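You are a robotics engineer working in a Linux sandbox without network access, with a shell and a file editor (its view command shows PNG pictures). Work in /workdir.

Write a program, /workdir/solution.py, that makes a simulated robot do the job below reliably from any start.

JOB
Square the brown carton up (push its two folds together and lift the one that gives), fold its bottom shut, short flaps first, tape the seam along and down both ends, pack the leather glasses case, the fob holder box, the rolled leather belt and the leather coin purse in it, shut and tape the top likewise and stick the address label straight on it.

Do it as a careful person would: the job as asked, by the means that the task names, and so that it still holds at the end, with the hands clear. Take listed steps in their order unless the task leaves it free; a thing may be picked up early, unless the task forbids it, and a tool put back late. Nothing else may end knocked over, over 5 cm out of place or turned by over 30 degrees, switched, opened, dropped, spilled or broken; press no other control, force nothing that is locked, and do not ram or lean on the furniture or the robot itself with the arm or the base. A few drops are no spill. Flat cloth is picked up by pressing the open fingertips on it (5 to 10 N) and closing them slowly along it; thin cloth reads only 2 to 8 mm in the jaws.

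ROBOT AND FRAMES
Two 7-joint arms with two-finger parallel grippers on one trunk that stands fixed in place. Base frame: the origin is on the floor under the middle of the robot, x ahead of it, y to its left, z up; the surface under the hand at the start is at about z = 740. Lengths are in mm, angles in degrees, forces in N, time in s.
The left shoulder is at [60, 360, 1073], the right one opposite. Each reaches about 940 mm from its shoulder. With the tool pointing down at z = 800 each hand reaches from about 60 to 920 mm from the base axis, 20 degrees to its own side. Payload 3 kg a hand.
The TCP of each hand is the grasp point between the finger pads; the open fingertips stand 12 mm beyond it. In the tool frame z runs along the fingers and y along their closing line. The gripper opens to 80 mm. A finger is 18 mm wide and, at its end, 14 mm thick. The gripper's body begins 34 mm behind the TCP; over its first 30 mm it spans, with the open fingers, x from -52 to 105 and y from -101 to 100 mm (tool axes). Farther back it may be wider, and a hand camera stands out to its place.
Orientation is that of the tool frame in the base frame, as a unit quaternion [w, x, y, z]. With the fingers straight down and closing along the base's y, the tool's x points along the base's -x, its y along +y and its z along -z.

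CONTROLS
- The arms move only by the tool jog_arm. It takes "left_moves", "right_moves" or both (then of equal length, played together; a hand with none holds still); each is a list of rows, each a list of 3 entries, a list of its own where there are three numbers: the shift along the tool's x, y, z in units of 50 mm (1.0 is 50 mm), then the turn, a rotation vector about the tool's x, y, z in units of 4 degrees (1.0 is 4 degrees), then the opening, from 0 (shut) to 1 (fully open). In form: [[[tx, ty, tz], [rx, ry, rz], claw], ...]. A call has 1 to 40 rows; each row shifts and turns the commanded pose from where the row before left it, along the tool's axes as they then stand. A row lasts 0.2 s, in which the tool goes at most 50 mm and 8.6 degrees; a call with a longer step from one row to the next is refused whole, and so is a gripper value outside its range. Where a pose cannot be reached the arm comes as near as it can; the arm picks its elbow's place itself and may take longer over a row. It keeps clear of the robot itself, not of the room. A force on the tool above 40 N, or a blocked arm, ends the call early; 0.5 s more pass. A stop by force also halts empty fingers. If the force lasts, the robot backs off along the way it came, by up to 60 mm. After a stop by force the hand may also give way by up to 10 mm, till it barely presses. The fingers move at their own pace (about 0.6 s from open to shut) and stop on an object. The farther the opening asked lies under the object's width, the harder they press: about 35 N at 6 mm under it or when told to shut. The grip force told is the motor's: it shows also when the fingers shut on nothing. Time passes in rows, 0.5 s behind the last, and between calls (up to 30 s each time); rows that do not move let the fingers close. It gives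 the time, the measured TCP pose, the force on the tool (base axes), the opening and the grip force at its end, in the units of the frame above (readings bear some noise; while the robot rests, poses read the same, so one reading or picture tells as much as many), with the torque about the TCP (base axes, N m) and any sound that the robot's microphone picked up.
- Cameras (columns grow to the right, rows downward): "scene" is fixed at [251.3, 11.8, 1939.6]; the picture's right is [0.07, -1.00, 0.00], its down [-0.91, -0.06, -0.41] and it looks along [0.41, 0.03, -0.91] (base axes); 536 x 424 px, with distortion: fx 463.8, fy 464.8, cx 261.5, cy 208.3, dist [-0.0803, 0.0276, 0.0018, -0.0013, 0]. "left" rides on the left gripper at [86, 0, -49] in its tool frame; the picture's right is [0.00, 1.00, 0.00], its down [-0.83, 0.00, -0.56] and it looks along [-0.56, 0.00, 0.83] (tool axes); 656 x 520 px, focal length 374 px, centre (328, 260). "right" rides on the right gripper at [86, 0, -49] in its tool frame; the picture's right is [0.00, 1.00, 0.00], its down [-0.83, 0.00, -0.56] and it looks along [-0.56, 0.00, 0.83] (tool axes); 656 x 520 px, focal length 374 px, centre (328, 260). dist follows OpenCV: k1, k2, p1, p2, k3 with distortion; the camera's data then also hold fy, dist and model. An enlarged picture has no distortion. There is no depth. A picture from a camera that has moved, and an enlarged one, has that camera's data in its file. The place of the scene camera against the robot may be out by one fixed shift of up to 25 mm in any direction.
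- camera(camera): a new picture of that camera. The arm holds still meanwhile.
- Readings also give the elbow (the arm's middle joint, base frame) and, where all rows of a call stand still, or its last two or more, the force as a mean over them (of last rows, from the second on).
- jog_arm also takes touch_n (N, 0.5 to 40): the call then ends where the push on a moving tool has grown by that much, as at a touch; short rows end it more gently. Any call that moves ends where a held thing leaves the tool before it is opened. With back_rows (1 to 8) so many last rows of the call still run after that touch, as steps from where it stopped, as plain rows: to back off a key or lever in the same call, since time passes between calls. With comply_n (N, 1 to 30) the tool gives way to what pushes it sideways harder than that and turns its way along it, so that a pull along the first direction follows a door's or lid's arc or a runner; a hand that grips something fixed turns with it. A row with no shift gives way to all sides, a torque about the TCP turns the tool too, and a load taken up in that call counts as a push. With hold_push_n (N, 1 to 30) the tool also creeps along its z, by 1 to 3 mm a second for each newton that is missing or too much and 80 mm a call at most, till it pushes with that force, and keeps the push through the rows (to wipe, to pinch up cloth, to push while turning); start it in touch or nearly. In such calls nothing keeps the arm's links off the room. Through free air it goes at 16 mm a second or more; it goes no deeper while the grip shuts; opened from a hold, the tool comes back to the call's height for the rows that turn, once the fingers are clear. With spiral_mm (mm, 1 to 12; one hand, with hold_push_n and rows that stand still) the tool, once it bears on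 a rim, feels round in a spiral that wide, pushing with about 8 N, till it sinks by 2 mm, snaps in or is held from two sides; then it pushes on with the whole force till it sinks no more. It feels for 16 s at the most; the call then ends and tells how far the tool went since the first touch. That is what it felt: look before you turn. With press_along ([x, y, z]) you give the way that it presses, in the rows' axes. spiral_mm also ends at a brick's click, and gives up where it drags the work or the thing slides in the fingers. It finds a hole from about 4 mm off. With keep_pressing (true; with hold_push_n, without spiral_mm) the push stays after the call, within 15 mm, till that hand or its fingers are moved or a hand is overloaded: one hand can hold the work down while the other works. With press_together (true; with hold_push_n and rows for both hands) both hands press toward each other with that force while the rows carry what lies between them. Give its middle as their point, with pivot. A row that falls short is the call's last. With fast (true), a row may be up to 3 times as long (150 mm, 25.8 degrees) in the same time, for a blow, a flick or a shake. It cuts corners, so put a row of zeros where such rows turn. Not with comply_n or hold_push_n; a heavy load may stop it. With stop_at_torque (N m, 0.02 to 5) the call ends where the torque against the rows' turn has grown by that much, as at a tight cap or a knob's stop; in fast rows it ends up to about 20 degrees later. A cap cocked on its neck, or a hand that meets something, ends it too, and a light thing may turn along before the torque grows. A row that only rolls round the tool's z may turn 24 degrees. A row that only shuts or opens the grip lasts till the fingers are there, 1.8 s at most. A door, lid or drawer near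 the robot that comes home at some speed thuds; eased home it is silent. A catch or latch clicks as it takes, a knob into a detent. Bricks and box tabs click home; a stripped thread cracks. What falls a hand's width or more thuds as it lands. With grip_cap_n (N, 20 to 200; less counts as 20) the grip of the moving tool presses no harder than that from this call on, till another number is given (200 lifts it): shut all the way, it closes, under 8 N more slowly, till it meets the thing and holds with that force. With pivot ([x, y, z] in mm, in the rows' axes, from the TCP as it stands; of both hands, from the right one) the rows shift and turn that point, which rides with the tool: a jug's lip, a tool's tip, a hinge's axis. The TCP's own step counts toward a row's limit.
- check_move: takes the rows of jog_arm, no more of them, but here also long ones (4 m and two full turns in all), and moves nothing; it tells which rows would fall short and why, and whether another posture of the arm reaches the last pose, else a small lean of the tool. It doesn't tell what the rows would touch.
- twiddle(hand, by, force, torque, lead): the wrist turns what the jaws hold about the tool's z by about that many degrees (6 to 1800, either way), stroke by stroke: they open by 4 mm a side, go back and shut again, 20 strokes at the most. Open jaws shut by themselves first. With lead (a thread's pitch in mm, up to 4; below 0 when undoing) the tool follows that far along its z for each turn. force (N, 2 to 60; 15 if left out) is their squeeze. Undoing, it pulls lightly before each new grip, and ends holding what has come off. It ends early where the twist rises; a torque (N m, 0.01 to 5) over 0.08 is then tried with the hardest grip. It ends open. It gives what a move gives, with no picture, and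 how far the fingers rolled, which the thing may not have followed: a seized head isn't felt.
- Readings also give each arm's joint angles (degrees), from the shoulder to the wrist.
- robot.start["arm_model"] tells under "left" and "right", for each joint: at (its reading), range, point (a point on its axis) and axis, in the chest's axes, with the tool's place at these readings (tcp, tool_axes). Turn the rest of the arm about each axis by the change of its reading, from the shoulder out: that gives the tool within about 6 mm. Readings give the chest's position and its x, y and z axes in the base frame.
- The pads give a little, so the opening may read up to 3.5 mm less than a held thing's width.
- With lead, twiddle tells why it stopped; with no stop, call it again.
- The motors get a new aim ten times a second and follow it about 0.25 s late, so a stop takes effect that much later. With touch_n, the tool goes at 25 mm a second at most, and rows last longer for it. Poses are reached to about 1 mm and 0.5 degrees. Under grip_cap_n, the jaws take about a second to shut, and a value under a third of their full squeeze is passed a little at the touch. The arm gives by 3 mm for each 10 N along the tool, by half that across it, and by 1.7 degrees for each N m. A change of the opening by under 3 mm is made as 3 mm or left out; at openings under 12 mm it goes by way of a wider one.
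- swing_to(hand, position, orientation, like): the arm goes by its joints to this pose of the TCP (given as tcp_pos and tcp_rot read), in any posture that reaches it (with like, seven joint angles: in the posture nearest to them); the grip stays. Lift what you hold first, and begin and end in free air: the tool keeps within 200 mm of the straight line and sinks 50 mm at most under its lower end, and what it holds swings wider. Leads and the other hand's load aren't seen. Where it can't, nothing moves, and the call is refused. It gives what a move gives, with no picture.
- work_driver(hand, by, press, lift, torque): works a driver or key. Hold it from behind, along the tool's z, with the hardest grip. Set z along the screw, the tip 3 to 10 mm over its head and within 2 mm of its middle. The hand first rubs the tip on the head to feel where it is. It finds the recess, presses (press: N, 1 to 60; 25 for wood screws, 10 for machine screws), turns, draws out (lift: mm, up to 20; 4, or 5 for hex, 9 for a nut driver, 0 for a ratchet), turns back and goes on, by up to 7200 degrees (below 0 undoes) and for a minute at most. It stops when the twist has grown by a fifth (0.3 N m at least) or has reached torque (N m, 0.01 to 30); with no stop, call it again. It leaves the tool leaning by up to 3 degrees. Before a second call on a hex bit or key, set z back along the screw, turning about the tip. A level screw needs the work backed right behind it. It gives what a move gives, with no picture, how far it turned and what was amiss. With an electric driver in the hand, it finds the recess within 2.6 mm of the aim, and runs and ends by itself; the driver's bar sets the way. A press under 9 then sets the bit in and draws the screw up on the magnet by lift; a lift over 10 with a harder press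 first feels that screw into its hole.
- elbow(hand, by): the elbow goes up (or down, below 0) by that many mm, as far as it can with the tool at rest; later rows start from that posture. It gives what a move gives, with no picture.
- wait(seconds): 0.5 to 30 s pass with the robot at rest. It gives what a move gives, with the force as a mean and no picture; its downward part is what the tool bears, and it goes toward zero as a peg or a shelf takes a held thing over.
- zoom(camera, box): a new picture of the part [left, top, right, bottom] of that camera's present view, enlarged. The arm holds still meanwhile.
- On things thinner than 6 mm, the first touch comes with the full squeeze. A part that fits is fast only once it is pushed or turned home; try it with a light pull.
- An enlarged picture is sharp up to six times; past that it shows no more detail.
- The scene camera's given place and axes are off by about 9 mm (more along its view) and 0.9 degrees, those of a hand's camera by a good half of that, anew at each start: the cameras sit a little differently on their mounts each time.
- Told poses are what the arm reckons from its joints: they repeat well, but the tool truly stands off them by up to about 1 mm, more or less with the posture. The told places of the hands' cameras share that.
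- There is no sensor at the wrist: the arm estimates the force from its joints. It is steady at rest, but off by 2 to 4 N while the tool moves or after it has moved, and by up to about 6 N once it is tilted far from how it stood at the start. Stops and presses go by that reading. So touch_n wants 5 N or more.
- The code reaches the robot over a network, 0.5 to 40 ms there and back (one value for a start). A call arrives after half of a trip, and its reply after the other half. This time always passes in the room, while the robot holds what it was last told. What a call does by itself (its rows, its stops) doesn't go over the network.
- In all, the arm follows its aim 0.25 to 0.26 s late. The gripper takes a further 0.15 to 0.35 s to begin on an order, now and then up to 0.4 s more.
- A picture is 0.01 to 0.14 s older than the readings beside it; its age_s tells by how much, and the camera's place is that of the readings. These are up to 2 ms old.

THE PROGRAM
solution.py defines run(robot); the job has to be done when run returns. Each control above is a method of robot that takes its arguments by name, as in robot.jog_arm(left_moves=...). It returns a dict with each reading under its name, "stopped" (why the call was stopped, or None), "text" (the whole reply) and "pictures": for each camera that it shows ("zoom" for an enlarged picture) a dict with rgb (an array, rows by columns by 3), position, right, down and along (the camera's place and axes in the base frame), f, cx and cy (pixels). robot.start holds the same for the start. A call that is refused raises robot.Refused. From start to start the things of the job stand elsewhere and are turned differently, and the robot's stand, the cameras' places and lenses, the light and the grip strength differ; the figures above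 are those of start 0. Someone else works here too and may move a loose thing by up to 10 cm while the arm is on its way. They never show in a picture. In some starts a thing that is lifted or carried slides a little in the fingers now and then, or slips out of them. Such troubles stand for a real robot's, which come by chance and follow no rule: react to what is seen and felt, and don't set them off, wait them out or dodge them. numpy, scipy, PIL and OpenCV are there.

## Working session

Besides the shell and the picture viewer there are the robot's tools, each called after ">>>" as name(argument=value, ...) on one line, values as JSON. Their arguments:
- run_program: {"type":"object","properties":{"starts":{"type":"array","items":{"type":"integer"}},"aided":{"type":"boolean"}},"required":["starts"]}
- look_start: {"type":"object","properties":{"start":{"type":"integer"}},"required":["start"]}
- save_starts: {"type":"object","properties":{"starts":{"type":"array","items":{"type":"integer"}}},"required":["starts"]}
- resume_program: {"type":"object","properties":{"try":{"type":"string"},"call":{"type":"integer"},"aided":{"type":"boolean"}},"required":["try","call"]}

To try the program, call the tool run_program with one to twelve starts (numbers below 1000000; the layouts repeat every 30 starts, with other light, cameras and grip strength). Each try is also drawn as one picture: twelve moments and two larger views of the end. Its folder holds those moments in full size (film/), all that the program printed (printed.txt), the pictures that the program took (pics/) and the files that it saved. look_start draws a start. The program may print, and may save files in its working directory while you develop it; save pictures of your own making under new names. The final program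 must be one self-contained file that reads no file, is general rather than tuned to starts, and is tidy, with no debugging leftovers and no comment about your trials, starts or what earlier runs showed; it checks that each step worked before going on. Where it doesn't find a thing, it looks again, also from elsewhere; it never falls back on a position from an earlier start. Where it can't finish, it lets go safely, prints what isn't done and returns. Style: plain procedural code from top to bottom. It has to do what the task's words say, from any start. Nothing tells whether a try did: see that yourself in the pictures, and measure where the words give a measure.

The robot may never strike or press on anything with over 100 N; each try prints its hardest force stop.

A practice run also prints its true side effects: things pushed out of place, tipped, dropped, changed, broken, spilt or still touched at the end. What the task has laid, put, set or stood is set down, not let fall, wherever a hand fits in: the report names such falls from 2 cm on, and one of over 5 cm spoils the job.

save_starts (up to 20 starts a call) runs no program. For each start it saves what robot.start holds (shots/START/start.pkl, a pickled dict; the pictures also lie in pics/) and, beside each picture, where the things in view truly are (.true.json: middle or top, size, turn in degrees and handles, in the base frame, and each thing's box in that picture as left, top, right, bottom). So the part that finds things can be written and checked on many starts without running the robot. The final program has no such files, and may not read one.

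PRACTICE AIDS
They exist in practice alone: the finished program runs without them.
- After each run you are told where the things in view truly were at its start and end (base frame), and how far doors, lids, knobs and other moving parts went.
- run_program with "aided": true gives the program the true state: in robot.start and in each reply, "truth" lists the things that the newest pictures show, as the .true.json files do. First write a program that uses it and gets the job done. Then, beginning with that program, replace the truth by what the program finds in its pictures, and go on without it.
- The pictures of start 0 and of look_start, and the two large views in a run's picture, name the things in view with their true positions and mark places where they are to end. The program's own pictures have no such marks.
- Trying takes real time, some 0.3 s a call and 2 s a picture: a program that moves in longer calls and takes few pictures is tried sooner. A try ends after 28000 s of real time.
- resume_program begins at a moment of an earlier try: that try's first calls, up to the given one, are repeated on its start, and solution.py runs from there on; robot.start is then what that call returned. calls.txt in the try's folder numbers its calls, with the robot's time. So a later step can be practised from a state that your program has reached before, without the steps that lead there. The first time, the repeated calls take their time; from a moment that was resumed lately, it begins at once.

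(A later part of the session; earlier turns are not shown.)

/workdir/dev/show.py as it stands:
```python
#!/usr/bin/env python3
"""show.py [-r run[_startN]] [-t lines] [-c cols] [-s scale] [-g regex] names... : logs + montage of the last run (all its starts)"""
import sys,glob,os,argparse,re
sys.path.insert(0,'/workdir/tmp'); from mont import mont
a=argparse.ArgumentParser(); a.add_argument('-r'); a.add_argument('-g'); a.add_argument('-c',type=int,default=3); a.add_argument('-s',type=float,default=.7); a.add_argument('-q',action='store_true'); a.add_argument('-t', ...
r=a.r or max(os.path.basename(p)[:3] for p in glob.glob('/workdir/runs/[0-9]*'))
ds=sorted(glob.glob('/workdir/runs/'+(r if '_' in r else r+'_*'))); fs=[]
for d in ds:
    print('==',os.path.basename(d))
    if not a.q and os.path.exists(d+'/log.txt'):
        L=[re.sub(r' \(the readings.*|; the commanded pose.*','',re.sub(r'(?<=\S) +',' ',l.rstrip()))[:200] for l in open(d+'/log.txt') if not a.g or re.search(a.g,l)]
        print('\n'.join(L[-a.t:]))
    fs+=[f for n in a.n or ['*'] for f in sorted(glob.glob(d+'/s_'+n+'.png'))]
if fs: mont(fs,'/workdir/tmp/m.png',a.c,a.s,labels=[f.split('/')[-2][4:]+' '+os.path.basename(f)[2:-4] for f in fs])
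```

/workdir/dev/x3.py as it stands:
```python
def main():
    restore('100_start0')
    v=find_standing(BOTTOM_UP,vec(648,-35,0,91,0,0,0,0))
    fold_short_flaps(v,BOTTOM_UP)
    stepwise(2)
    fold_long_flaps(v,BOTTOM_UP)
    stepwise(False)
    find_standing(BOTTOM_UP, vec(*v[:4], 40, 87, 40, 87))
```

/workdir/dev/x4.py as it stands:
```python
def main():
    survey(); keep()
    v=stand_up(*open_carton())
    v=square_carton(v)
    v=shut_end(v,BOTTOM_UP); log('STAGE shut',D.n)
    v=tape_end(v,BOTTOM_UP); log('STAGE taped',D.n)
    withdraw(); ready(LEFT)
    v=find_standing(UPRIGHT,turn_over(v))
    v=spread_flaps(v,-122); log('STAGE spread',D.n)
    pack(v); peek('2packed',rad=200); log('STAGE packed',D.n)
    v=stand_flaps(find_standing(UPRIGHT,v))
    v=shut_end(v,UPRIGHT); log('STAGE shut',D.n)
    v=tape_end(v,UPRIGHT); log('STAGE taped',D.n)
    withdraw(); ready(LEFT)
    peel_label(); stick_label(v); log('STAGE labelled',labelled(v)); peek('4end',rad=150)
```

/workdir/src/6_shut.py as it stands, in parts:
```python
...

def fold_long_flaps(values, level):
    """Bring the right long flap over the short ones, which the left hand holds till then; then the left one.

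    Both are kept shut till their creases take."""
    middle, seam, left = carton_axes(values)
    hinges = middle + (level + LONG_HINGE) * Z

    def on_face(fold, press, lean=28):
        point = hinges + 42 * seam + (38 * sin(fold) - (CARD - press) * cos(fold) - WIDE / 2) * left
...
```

>>> resume_program(try="100_start0", call=99, aided=true)

```text
start 0: the program ran to its end; ended at 324 s after 87 calls; force stops 0; side effects: none; picture: runs/102_start0/film.png
truly, at the start (base frame, mm): leather glasses case middle [831.0, 333.0, 761.0], turned -95.0 degrees; brown carton inside top [676.0, 53.0, 813.0], turned -82.0 degrees; fob holder box middle [736.0, 336.0, 763.0], turned -88.0 degrees; rolled leather belt middle [642.0, 389.0, 760.0], turned 118.0 degrees; leather coin purse middle [642.0, 289.0, 757.0], turned -4.0 degrees; address label middle [746.0, -430.0, 815.0], turned -55.0 degrees; brown carton back bottom flap middle [653.0, -91.0, 751.0], turned to 0.0 degrees (shut 90.0, open 0.0); brown carton back wall middle [736.0, -80.0, 751.0], turned to 178.0 degrees (shut 90.0, open 0.0); red tape gun middle [732.0, -251.0, 769.0], turned 1.0 degrees; brown carton front bottom flap middle [634.0, 47.0, 742.0], turned to 0.0 degrees (shut 90.0, open 0.0); brown carton left bottom flap middle [634.0, 78.0, 748.0], turned to 0.0 degrees (shut 90.0, open 0.0); brown carton back top flap middle [819.0, -68.0, 751.0], turned to 0.0 degrees (shut 90.0, open 0.0); brown carton left wall middle [713.0, 89.0, 748.0], turned to 2.0 degrees (shut 90.0, open 0.0)
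truly, at the end (base frame, mm): brown carton middle [645.0, 73.0, 859.0], turned -176.0 degrees; leather glasses case middle [831.0, 333.0, 761.0], turned -95.0 degrees; brown carton inside top [650.0, 2.0, 901.0], turned -176.0 degrees; fob holder box middle [736.0, 336.0, 763.0], turned -88.0 degrees; rolled leather belt middle [642.0, 389.0, 760.0], turned 118.0 degrees; leather coin purse middle [642.0, 289.0, 757.0], turned -4.0 degrees; address label middle [746.0, -430.0, 815.0], turned -55.0 degrees; brown carton front bottom flap middle [645.0, 72.0, 943.0], turned to 1.5 degrees (shut 90.0, open 0.0); brown carton back bottom flap middle [653.0, -69.0, 943.0], turned to 1.4 degrees (shut 90.0, open 0.0); brown carton right bottom flap middle [578.0, -4.0, 921.0], turned to 60.7 degrees (shut 90.0, open 0.0); brown carton left bottom flap middle [719.0, 7.0, 920.0], turned to 61.4 degrees (shut 90.0, open 0.0); brown carton back wall middle [653.0, -70.0, 859.0], turned to 91.1 degrees (shut 90.0, open 0.0); brown carton right wall middle [547.0, -6.0, 859.0], turned to 88.9 degrees (shut 90.0, open 0.0); brown carton front top flap middle [645.0, 73.0, 775.0], turned to -0.3 degrees (shut 90.0, open 0.0); brown carton right top flap middle [547.0, -6.0, 779.0], turned to 0.1 degrees (shut 90.0, open 0.0); brown carton back top flap middle [653.0, -70.0, 775.0], turned to 0.6 degrees (shut 90.0, open 0.0)
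truly, parts that move: brown carton back bottom flap turns from 90 (shut) to 0 (open) degrees: 0 at the start, -1.5 to 7.9 on the way, 1.4 at the end; brown carton back wall turns from 90 (shut) to 0 (open) degrees: 178 at the start, 89.3 to 178 on the way, 91.1 at the end; brown carton front bottom flap turns from 90 (shut) to 0 (open) degrees: 0 at the start, -5.3 to 6.1 on the way, 1.5 at the end; brown carton left bottom flap turns from 90 (shut) to 0 (open) degrees: 0 at the start, 0 to 120.4 on the way, 61.4 at the end; brown carton back top flap turns from 90 (shut) to 0 (open) degrees: 0 at the start, -0.4 to 3 on the way, 0.6 at the end; brown carton left wall turns from 90 (shut) to 0 (open) degrees: 2 at the start, 2 to 90.7 on the way, 88.9 at the end; brown carton right bottom flap turns from 90 (shut) to 0 (open) degrees: -0 at the start, -0 to 117.4 on the way, 60.7 at the end; brown carton right wall turns from 90 (shut) to 0 (open) degrees: 90.7 at the start, 87.1 to 90.7 on the way, 88.9 at the end
```

```bash
cd /workdir; python3 dev/show.py -t 80 -g '##|see|FAIL|!' | sed 's/## [0-9]*//; s/ t90//; s/,859//' | paste - - - | cut -c1-190; grep fold_long runs/102*/log.txt | awk 'NR%3==0' | sed 's/fold_long_flaps//' | paste - - | cut -c1-150
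```

```text
== 102_start0	  see 5 standing [648 -34 0 91 2 1 1 0] q1.5 err [-0.1 0.1] yaw 0.2 ang 91	   @652,37 y177.0 bw=92 fbf=-5 lbf=104 rbf=105
   @652,37 y177.0 bw=92 fbf=-5 lbf=104 rbf=105	   @652,38 y177.0 t89 bbf=3 bw=92 fbf=-4 lbf=105 rbf=106	   @653,40 y178.0 t89 bbf=5 bw=92 fbf=-2 lbf=106 rbf=106
   @651,44 y-179.0 bbf=6 bw=92 lbf=106 rbf=107	   @649,47 y-177.0 bbf=7 bw=92 lbf=106 rbf=107	   @647,50 y-175.0 bbf=7 bw=92 lbf=106 rbf=107
   @646,54 y-174.0 bbf=7 bw=92 ftf=2 lbf=106 rbf=106	   @641,60 y-172.0 bbf=1 bw=92 ftf=2 lbf=77 rbf=77	   @641,62 y-173.0 bw=92 ftf=1 lbf=61 rbf=60
   @641,62 y-173.0 bw=92 lbf=61 rbf=60	   @641,62 y-173.0 bw=92 lbf=61 rbf=60	   @640,65 y-172.0 bw=92 lbf=61 rbf=60
   @642,72 y-174.0 bw=92 lbf=61 rbf=60	   @643,75 y-175.0 bbf=2 bw=92 lbf=61 rbf=60	   @647,78 y-177.0 bw=91 lbf=61 rbf=60
   @647,78 y-177.0 bw=92 lbf=61 rbf=60	   @648,78 y-177.0 bw=92 lbf=61 rbf=60	   @648,78 y-177.0 bw=92 lbf=61 rbf=60
   @648,78 y-177.0 bw=92 lbf=61 rbf=60	   @648,78 y-177.0 bw=92 lbf=61 rbf=60	   @648,78 y-177.0 bw=92 lbf=61 rbf=60
   @648,78 y-177.0 bw=92 lbf=61 rbf=60	   @648,78 y-178.0 bw=92 fbf=2 lbf=61 rbf=60	   @647,77 y-178.0 bw=90 fbf=5 lbf=61 rbf=60
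   @646,75 y-178.0 btf=1 bw=90 fbf=5 lbf=61 rbf=60	   @646,74 y-178.0 btf=2 bw=90 fbf=5 lbf=61 rbf=60	   @646,74 y-178.0 btf=3 bw=90 fbf=5 lbf=61 rbf=60
   @645,74 y-177.0 bbf=2 bw=90 fbf=5 lbf=62 rbf=60	   @645,73 y-176.0 bw=91 lbf=61 rbf=60	   @645,73 y-176.0 bw=91 lbf=61 rbf=60
   @645,73 y-176.0 bw=91 lbf=61 rbf=60	   @645,73 y-176.0 bw=91 lbf=61 rbf=60	  see 87 standing [649 3 4 89 2 62 3 86] q1.6 err [0.4 1.1] yaw 0.3 ang 89 lb=61 rb=60
20 :844 r (692 -120 952) e(1 -1 0) F(-3 -2 2) o0 	26 :844 r (692 -105 948) e(1 -2 -0) F(-2 -4 0) o0 
32 :845 l (648 -2 933) e(-0 -0 0) F(-1 -0 3) o80 	38 :845 l (648 71 1040) e(-0 -0 -0) F(-0 -1 1) o0 
44 :847 r (692 -79 927) e(1 0 1) F(-4 -1 2) o0 	50 :849 l (648 42 984) e(-0 -0 -0) F(-0 1 3) o0 
56 :849 l (648 7 976) e(-1 -0 -0) F(0 1 0) o0 	62 :849 l (648 -18 952) e(-1 -0 -0) F(0 2 2) o0 
68 :849 l (650 -24 935) e(2 4 12) F(-3 9 24) o0 	73 :851 r (691 -82 932) e(1 0 0) F(-3 -0 -0) o0 
77 :851 l (648 -4 970) e(-1 0 -1) F(0 0 1) o0 	79 :851 r (691 -104 948) e(0 -0 -0) F(-1 1 -1) o0 
```

```bash
cd /workdir; ls; wc -l src/* dev/x3.py dev/x4.py
```

```text
__pycache__
dev
pics
runs
shots
solution.py
src
start0
tmp
  213 src/1_base.py
  102 src/2_cameras.py
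   98 src/3_shapes.py
  115 src/4_vision.py
  252 src/5_erect.py
  276 src/6_shut.py
  184 src/7_pack.py
   83 src/8_label.py
  177 src/hook.py
    8 dev/x3.py
   15 dev/x4.py
 1523 total
```

```bash
cd /workdir; cat src/1_base.py; cat src/6_shut.py
```

```text
"""Erects a flat carton, packs it, tapes it shut and labels it.

Lengths are in mm and angles in degrees, all in the base frame. A pose is a pair
(position, rotation matrix); a waypoint may add the gripper's opening as a third entry.
"""
from itertools import combinations, cycle
from types import SimpleNamespace

import cv2
import numpy as np
from scipy.optimize import least_squares, minimize
from scipy.spatial.transform import Rotation

LEFT, RIGHT = 'left', 'right'
SIDE = {LEFT: 1, RIGHT: -1}
X, Y, Z = np.eye(3)
TABLE = 740.0
CLEAR = 1060.0              # hands at this height pass over everything
TIP = 12.0                  # fingertips beyond the TCP

bot = SimpleNamespace(robot=None, reading=None, aim={}, claw={}, fix={}, green={}, heard='')


class Failed(Exception):
    """A step did not work."""


# ---------------------------------------------------------------- geometry

def vec(*values):
    return np.array(values, float)


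def unit(v):
    return v / np.linalg.norm(v, axis=-1, keepdims=True)


def sin(angle):
    return np.sin(np.radians(angle))


def cos(angle):
    return np.cos(np.radians(angle))


def wrap(angle, period=360):
    return (angle + period / 2) % period - period / 2


def heading(angle):
    return vec(cos(angle), sin(angle), 0)


def bearing(v):
    return np.degrees(np.arctan2(v[1], v[0]))


def turn(axis, angle):
    return Rotation.from_rotvec(axis * angle, degrees=True).as_matrix()


def turn_between(a, b):
    """Rotation vector from orientation a to b, in a's axes."""
    return Rotation.from_matrix(a.T @ b).as_rotvec(degrees=True)


def tool(along, closing):
    """Orientation with the fingers pointing along one way and closing along another."""
    z = unit(along)
    y = unit(closing - z * (closing @ z))
    return np.column_stack([np.cross(y, z), y, z])


def down(yaw=0):
    """Fingers straight down, the hand camera looking toward the heading yaw."""
    return tool(-Z, heading(yaw + 90))


def by_tip(point, rotation, x=0, y=0):
    """Pose that brings the point (x, y) of the fingertips' plane to a place."""
    return point - rotation @ vec(x, y, TIP), rotation


# ---------------------------------------------------------------- motion

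def command(name, **arguments):
    try:
        reply = getattr(bot.robot, name)(**arguments)
    except bot.robot.Refused as refusal:
        raise Failed(f'{name} was refused: {refusal}')
    if 'left_tcp_pos' in reply:
        bot.reading = reply
    bot.heard += ''.join(line for line in reply['text'].splitlines() if 'heard' in line)
    return reply


def pose(hand):
    w, x, y, z = bot.reading[hand + '_tcp_rot']
    return vec(*bot.reading[hand + '_tcp_pos']), Rotation.from_quat([x, y, z, w]).as_matrix()


def force(hand):
    return vec(*bot.reading[hand + '_wrist_force'])


def opening(hand):
    return bot.reading[hand + '_opening']


def lag(hand):
    """How far something holds a hand off its aim; the arm gives by a millimetre for 2 to 3 N."""
    return pose(hand)[0] - bot.aim[hand][0]


def plan_rows(paths, step, sweep):
    """Rows that take each hand through its waypoints in step, and where each hand ends."""
    now = {hand: (*bot.aim[hand], bot.claw[hand]) for hand in paths}
    rows = {hand: [] for hand in paths}
    for k in range(max(map(len, paths.values()))):
        legs = {}
        for hand, path in paths.items():
            place, rotation, claw = now[hand]
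            goal = path[min(k, len(path) - 1)]
            now[hand] = goal[0], goal[1], goal[2] if len(goal) > 2 else claw
            legs[hand] = goal[0] - place, rotation, turn_between(rotation, goal[1])
        count = int(np.ceil(max(max(np.linalg.norm(way) / step, np.linalg.norm(spin) / sweep, 0.5)
                                for way, _, spin in legs.values())))
        for hand, (way, rotation, spin) in legs.items():
            for i in range(count):
                axes = rotation @ turn(spin, i / count)
                rows[hand].append([list(axes.T @ way / count / 50), list(spin / count / 4),
                                   float(now[hand][2])])
    return rows, now


def move(left=None, right=None, step=45, sweep=8, rest=0, **options):
    """Take the hands through a waypoint, or a list of them, at step mm and sweep degrees a row.

    Gives False where a touch that was asked for (touch_n) ended the way early."""
    paths = {hand: path if isinstance(path, list) else [path]
             for hand, path in ((LEFT, left), (RIGHT, right)) if path is not None}
    rows, ends = plan_rows(paths, step, sweep)
    for hand in paths:
        rows[hand] += [[[0, 0, 0], [0, 0, 0], float(ends[hand][2])]] * rest
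        bot.claw[hand] = ends[hand][2]
    for first in range(0, max(map(len, rows.values())), 40):
        reply = command('jog_arm', **{hand + '_moves': rows[hand][first:first + 40] for hand in paths}, **options)
        if reply['stopped'] or 'out of reach' in reply['text']:
            for hand in paths:
                bot.aim[hand] = pose(hand)
            if 'as much as was asked' in (reply['stopped'] or ''):
                return False
            raise Failed(reply['stopped'] or 'a pose was out of reach')
    for hand in paths:
        bot.aim[hand] = ends[hand][:2]
    return True


def go(hand, path, **pace):
    return move(**{hand: path}, **pace)


def hears(sound, hand, path, **pace):
    """Move a hand, and tell whether a sound came with it."""
    bot.heard = ''
    go(hand, path, **pace)
    return sound in bot.heard


def shifted(hand, way):
    return bot.aim[hand][0] + way, bot.aim[hand][1]


def back_off(hand, way):
    """Leave a touch, and take up the hand's aim from where it then rests."""
    go(hand, shifted(hand, way), step=15, rest=1)
    bot.aim[hand] = pose(hand)


def retreat(trouble, *hands):
    """After a mishap, lift the hands one by one till they are clear of the work."""
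    print(f'Trying again, because {trouble}.')
    for hand in hands:
        if bot.aim[hand][0][2] < CLEAR:
            back_off(hand, (CLEAR - bot.aim[hand][0][2]) * Z)


def grip(hand, claw, **options):
    go(hand, (*bot.aim[hand], claw), rest=2, **options)


def swing(hand, goal, joints, direct=False):
    """Go through free air to a pose, in the arm posture nearest to the given joint angles."""
    x, y, z, w = Rotation.from_matrix(goal[1]).as_quat().tolist()
    try:
        reply = command('swing_to', hand=hand, position=goal[0].tolist(), orientation=[w, x, y, z],
                        like=[float(angle) for angle in joints])
    except Failed:
        if direct:
            raise
        ready(hand)
        return swing(hand, goal, joints, direct=True)
    bot.aim[hand] = pose(hand) if reply['stopped'] else goal[:2]
    if reply['stopped']:
        raise Failed(reply['stopped'])


def ready(hand, yaw=0, place=(480, 420, 1050)):
    """Swing a hand to its own side, fingers down, in the plain elbow-up posture."""
    place = vec(*place) * vec(1, SIDE[hand], 1)
    swing(hand, (place, down(yaw)), [0, -10, 0, 135, 0, 55, SIDE[hand] * yaw], direct=True)


# ---------------------------------------------------------------- folding an end shut
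# At a flap, a fingertip's place is (inward, up) from the flap's hinge.

def carton_axes(values):
    return vec(values[0], values[1], 0), heading(values[2]), heading(values[2] + 90)


def fold_short_flaps(values, level):
    """Each hand bends one short flap beyond level with one finger; then the left hand takes over both."""
    middle, seam, left = carton_axes(values)
    depth = {LEFT: 10, RIGHT: 1} if level == UPRIGHT else {LEFT: 14, RIGHT: 14}     # the contents are in the way

    def fingers(inward, up, lean=0, sink=0, aside=0):
        moment = {}
        for hand, end, roll in (LEFT, -1, -15), (RIGHT, 1, 20):
            point = middle + end * (LONG / 2 - inward) * seam + aside * left
            point[2] = level + SHORT_HINGE + up + 9 * sin(abs(roll)) - sink * depth[hand]
            rotation = turn(seam, roll) @ turn(left, -lean * (end > 0)) @ tool(-Z, -end * seam)
            moment[hand] = (*by_tip(point, rotation, y=47), 1)
        return moment

    withdraw()
    move(**fingers(-28, 105, 15))
    move(**fingers(-28, 42, 15), step=25)
    move(**in_step([fingers(-9, 42, 12), fingers(10, 36, 8), fingers(24, 20, 3), fingers(30, 1), fingers(31, -2, sink=1)]),
         step=6, rest=1)
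    move(fingers(30, -3)[LEFT], [fingers(22, 32)[RIGHT], fingers(22, 32, aside=-30)[RIGHT]], step=10)
    go(RIGHT, fingers(28, -4, aside=-30)[RIGHT], step=5)
    go(LEFT, fingers(24, 30)[LEFT], step=10)
    go(LEFT, [fingers(15, 75, aside=15)[LEFT], on_short_flaps(values, level, -16, 75),
              on_short_flaps(values, level, -16, 48)], step=25)
    go(LEFT, [on_short_flaps(values, level, along, up) for along, up in ((-8, 32), (-2, 14), (0, -2 - depth[RIGHT] * 0.7))],
       step=5, rest=1)
    go(RIGHT, [fingers(22, 30, aside=-30)[RIGHT], fingers(0, 105, 10, aside=-30)[RIGHT]], step=20)


def on_short_flaps(values, level, along, up, aside=27):
    """Pose of the left hand with an open finger over each short flap."""
    middle, seam, left = carton_axes(values)
    point = middle + aside * left + along * seam + (level + SHORT_HINGE + up) * Z
    return (*by_tip(point, turn(seam, -14) @ tool(-Z, seam)), 1)


def fold_long_flaps(values, level):
    """Bring the right long flap over the short ones, which the left hand holds till then; then the left one.

    Both are kept shut till their creases take."""
    middle, seam, left = carton_axes(values)
    hinges = middle + (level + LONG_HINGE) * Z

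    def on_face(fold, press, lean=28):
        point = hinges + 42 * seam + (38 * sin(fold) - (CARD - press) * cos(fold) - WIDE / 2) * left
        point[2] += 38 * cos(fold) + (2 - press) * sin(fold) + 18 * max(0, sin(lean + fold - 90))
        return (*by_tip(point, tool(-Z * cos(lean) + left * sin(lean), -seam), x=-9), 0)

    def on_edge(fold, press):
        point = hinges + (WIDE / 2 + CARD / 2 * cos(fold) - FLAP * sin(fold)) * left
        point[2] += FLAP * cos(fold) + np.interp(fold, [0, 60, 90], [0, CARD, CARD + 5])
        rotation = tool(-Z * cos(28) - left * sin(28), seam)
        return (*by_tip(point + press * rotation[:, 2], rotation, x=-2), 0)

    place, rotation, _ = on_face(values[4], -16)
    go(RIGHT, [(place + 70 * Z - 10 * left, rotation, 0), (place, rotation)], step=25)
    go(RIGHT, [on_face(fold, 1) for fold in np.linspace(values[4], 42, 6)], step=4)
    go(LEFT, [on_short_flaps(values, level, 0, up, aside) for up, aside in ((18, 30), (45, 46), (100, 54))]
       + [on_edge(values[6], -60)], step=20)
    go(RIGHT, [on_face(50, 2, 20), on_face(60, 2, 14), on_face(75, 3, 14), on_face(90, 7, 14)], step=3, sweep=3)
    go(LEFT, on_edge(values[6], -12), step=20)
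    go(LEFT, [on_edge(fold, 3) for fold in np.linspace(values[6], 90, 10)] + [on_edge(90, 5)], step=4)
    command('wait', seconds=30)
    move([on_edge(fold, -2) for fold in (75, 60, 45, 30)] + [on_edge(25, -60)],
         [on_face(fold, -2) for fold in (75, 60, 45, 30)] + [on_face(45, -80)], step=8)


def shut_end(values, level):
    """Fold the upper flaps, short ones first. Gives the carton's values afterwards."""
    fold_short_flaps(values, level)
    fold_long_flaps(values, level)
    return find_standing(level, vec(*values[:4], 40, 87, 40, 87))


# ---------------------------------------------------------------- taping

GUN_GRIP = vec(-38, -18, 0), tool(vec(sin(25), 0, -cos(25)), -Y)    # the hand's pose in the gun's frame
GUN_PLACES = 560, 900, -500, -100
GUN_POSTURE = [10, 10, 1, 115, 0, 50, -170]


def on_gun(at, back=0):
    """The hand's pose on the gun where it lies, or so far back along the fingers."""
    rotation = turn(Z, at[2])
    place = vec(at[0], at[1], GUN_LEVEL) + rotation @ (GUN_GRIP[0] - back * GUN_GRIP[1][:, 2])
    return place, rotation @ GUN_GRIP[1]


def with_roller(point, seam, lean):
    """The hand's pose that has the gun's roller at a point, its handle leaning toward the robot."""
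    ahead, side = -Z * cos(lean) + seam * sin(lean), Z * sin(lean) + seam * cos(lean)
    axes = np.column_stack([ahead, side, np.cross(ahead, side)])
    return point + axes @ (GUN_GRIP[0] - ROLLER), axes @ GUN_GRIP[1]


def held_hub():
    """The pixels of the held gun's red hub in the hand's camera; they change if the gun slides."""
    picture, (place, rotation) = take(RIGHT), pose(RIGHT)
    hub = cover(picture, [(GUN.shape[0] - GUN_GRIP[0]) @ GUN_GRIP[1] @ rotation.T + place])
    red, green, blue = cv2.GaussianBlur(picture.rgb, (0, 0), 2).transpose(2, 0, 1).astype(int)
    return (red - green > 3 * abs(green - blue)) & (cv2.dilate(hub, np.ones((101, 101))) > 0)


def gun_slid(hub):
    bot.quality = (held_hub() != hub).sum()
    return bot.quality > 7000


def holds_gun():
    return bot.claw[RIGHT] == 0 and 15 < opening(RIGHT) < 32


def see_gun():
    at, quality = locate(GUN, [take(RIGHT)], GUN_PLACES)
    if quality > 1.0:
        GUN.at = at
    return quality > 1.0


def find_gun():
    place, rotation = on_gun(vec(*GUN.at[:2], 0), 260)
    swing(RIGHT, (place, rotation), GUN_POSTURE)
    for aside in vec(0, 0, 0), vec(-40, 90, 60), vec(60, -60, 60):
        go(RIGHT, (place + aside, rotation, 0.7), rest=1)
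        if see_gun():
            return
    raise Failed('the tape gun was not found')


def pick_gun():
    """Follow the gun while the hand comes down, and lift it by its handle. Gives its hub's pixels."""
    for back in 130, 80, 80, 80:
        aimed = GUN.at
        go(RIGHT, on_gun(aimed, back), rest=1)
        if not see_gun():
            raise Failed('the tape gun was lost from sight')
        if back == 80 and (abs(GUN.at - aimed) < 4).all():
            break
    go(RIGHT, on_gun(GUN.at, 45), step=25)
    if go(RIGHT, on_gun(GUN.at), step=6, touch_n=15):
        grip(RIGHT, 0)
    if not holds_gun():
        raise Failed('the tape gun was missed')
    GUN.home = GUN.at if GUN.home is None else GUN.home
    hub = held_hub()
    go(RIGHT, [shifted(RIGHT, 25 * Z), shifted(RIGHT, 60 * Z - 25 * X)], step=10)
    go(RIGHT, shifted(RIGHT, 170 * Z), step=20)
    return hub


def put_gun_back():
    """Lay the gun down where it was taken from; fetch it there if it has slipped out elsewhere."""
    for _ in range(6):
        try:
            if not holds_gun():
                withdraw()
                find_gun()
                if GUN.home is None or (abs(GUN.at - GUN.home) < (20, 20, 12)).all():
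                    return
                pick_gun()
            place, rotation = on_gun(GUN.home)
            swing(RIGHT, with_roller(vec(600, -270, 980), X, 0), [0, 7, 0, 108, 65, 88, -117])
            go(RIGHT, [(place + 220 * Z - 25 * X, rotation), (place + 70 * Z - 25 * X, rotation),
                       (place + 30 * Z, rotation)], step=30)
            go(RIGHT, (place - 10 * Z, rotation), step=3, touch_n=10)
            grip(RIGHT, 0.6)
            go(RIGHT, on_gun(GUN.home, 120), step=25)
            GUN.at = GUN.home
        except Failed as trouble:
            retreat(trouble, RIGHT)
    raise Failed('the tape gun could not be put back')


def lay_tape(values, level, hub):
    """Roll tape up the far wall, along the seam and down the near wall, and cut it there.

    The left hand holds the flaps down, first across the seam ahead of the roller and then beside it."""
    middle, seam, left = carton_axes(values)
    top, wall = level + LID, LONG / 2 + CARD
    rest, handle = np.clip(min(values[4], values[6]) - 3, 15, 75), opening(RIGHT)

    def roller(along, up, lean=0):
        return with_roller(middle + along * seam + (top + up) * Z, seam, lean)

    def across(up, claw, aside=0):
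        point = middle - 70 * seam + aside * left + (top + up) * Z
        return (*by_tip(point, turn(left, -12) @ tool(-Z, left), x=9), claw)

    def edge(fold):
        return WIDE / 2 + CARD * cos(fold) - FLAP * sin(fold)

    def closing(fold):
        """The fingers follow the flaps' edges inward as they press them down."""
        half = np.clip(edge(fold) - max(edge(rest) - 40, -5), 8, 40)
        return across((FLAP - max(0, half - edge(fold)) / sin(fold)) * cos(fold) + 2 * sin(fold) - 3, half / 40)

    def beside(up, aside=0):
        point = middle - 10 * seam + (62 + aside) * left + (top + up) * Z
        return (*by_tip(point, tool(-Z * cos(33) - left * sin(33), seam), x=9), 1)

    go(RIGHT, with_roller(vec(740, -190, top + 30), seam, 10))
    go(LEFT, [across(120, 1), across(FLAP * cos(rest) + 12, 1)])
    go(LEFT, [closing(fold) for fold in np.linspace(rest, 85, 12)] + [across(-9, 0.2)], step=4, rest=1)
    go(RIGHT, [roller(wall + 25, 20, 10), roller(wall + 20, -46)], rest=1)
    if gun_slid(hub):
        raise Failed('the tape gun slid in the fingers')
    for gap in 0, -4, -8:
        if hears('rip', RIGHT, roller(wall + gap, -46), step=3, rest=2):
            break
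    else:
        raise Failed('the tape did not catch on the far wall')
    go(RIGHT, [roller(wall + along, up) for along, up in
               ((gap, -12), (3, 3), (0, 14), (-7, 11), (-12, 8), (-45, 8))], step=4)
    go(LEFT, [across(40, 0.2), across(70, 1, 200), beside(60, 120), beside(20)], step=30)
    go(LEFT, beside(-9), step=6, rest=1)
    go(RIGHT, [roller(-20, 8, 25), roller(-96, 8, 40)], step=6, sweep=3)
    go(RIGHT, [roller(-wall - gap, up, lean) for gap, up, lean in
               ((10, 8, 43), (24, 4, 46), (20, -6, 50), (8, -7, 53), (-2, -9, 53), (-5, -16, 53))], step=3, sweep=1.5, rest=1)
    sag = 5 + 6 * max(0, opening(RIGHT) - handle)       # the gun yields by prying the fingers open
    go(RIGHT, roller(-wall + 5, sag - 46, 53), step=3, rest=1)
    cutting = (3, -38, 48), (7, -41, 40), (45, -44, 40), (80, -44, 25), (120, -44, 5)
    if not hears('snap', RIGHT, [roller(-wall - gap, up, lean) for gap, up, lean in cutting], step=8, sweep=2.5):
        raise Failed('the tape was not cut')
    go(RIGHT, roller(-wall - 90, 40, 5), step=25)
    go(LEFT, [beside(40), beside(120, 200)], step=30)


def taped(values, level):
    """Look whether tape covers the seam and 40 mm of each end wall."""
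    middle, seam, left = carton_axes(values)
    top, end = middle + (level + LID) * Z, (LONG / 2 + CARD) * seam

    def contrast(picture, spot):
        red, blue, _ = tints(picture)
        strip = np.float32(project(picture, spot + np.outer([-15, -10, 10, 15, -46, -38, 38, 46], left)))
        orange = cv2.remap(red - blue, strip[None], None, cv2.INTER_LINEAR)[0]
        return np.median(orange[:4]) - np.median(orange[4:])

    withdraw()
    swing(RIGHT, (vec(680, -240, 1050), down(180)), GUN_POSTURE)
    go(RIGHT, look_pose(top + end - 30 * Z, 180, 230), rest=1)
    far = take(RIGHT)
    go(RIGHT, (vec(660, -260, CLEAR), down(180)))
    ready(LEFT)
    go(LEFT, look_pose(top - end - 10 * Z, 0, 270, 15), rest=1)
    near = take(LEFT)
    found = [max(contrast(far, top + along * seam), contrast(near, top + along * seam)) for along in range(-90, 91, 20)]
    found += [contrast(picture, top + side * end - depth * Z)
              for picture, side in ((far, 1), (near, -1)) for depth in (14, 32, 52)]
    bot.quality = np.round(100 * vec(*found))
    return min(np.delete(found, [12, 15])) > 0.2


def tape_end(values, level):
    """Tape the upper end shut, once more where the tape falls short. Gives the carton's values afterwards."""
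    GUN.home = None
    for _ in range(7):
        try:
            withdraw()
            ready(LEFT)
            find_gun()
            lay_tape(values, level, pick_gun())
        except Failed as trouble:
            retreat(trouble, RIGHT, LEFT)
        put_gun_back()
        values = find_standing(level, values)
        if min(values[4:]) > 80 and taped(values, level):
            return values
    raise Failed('the tape did not go on')
```

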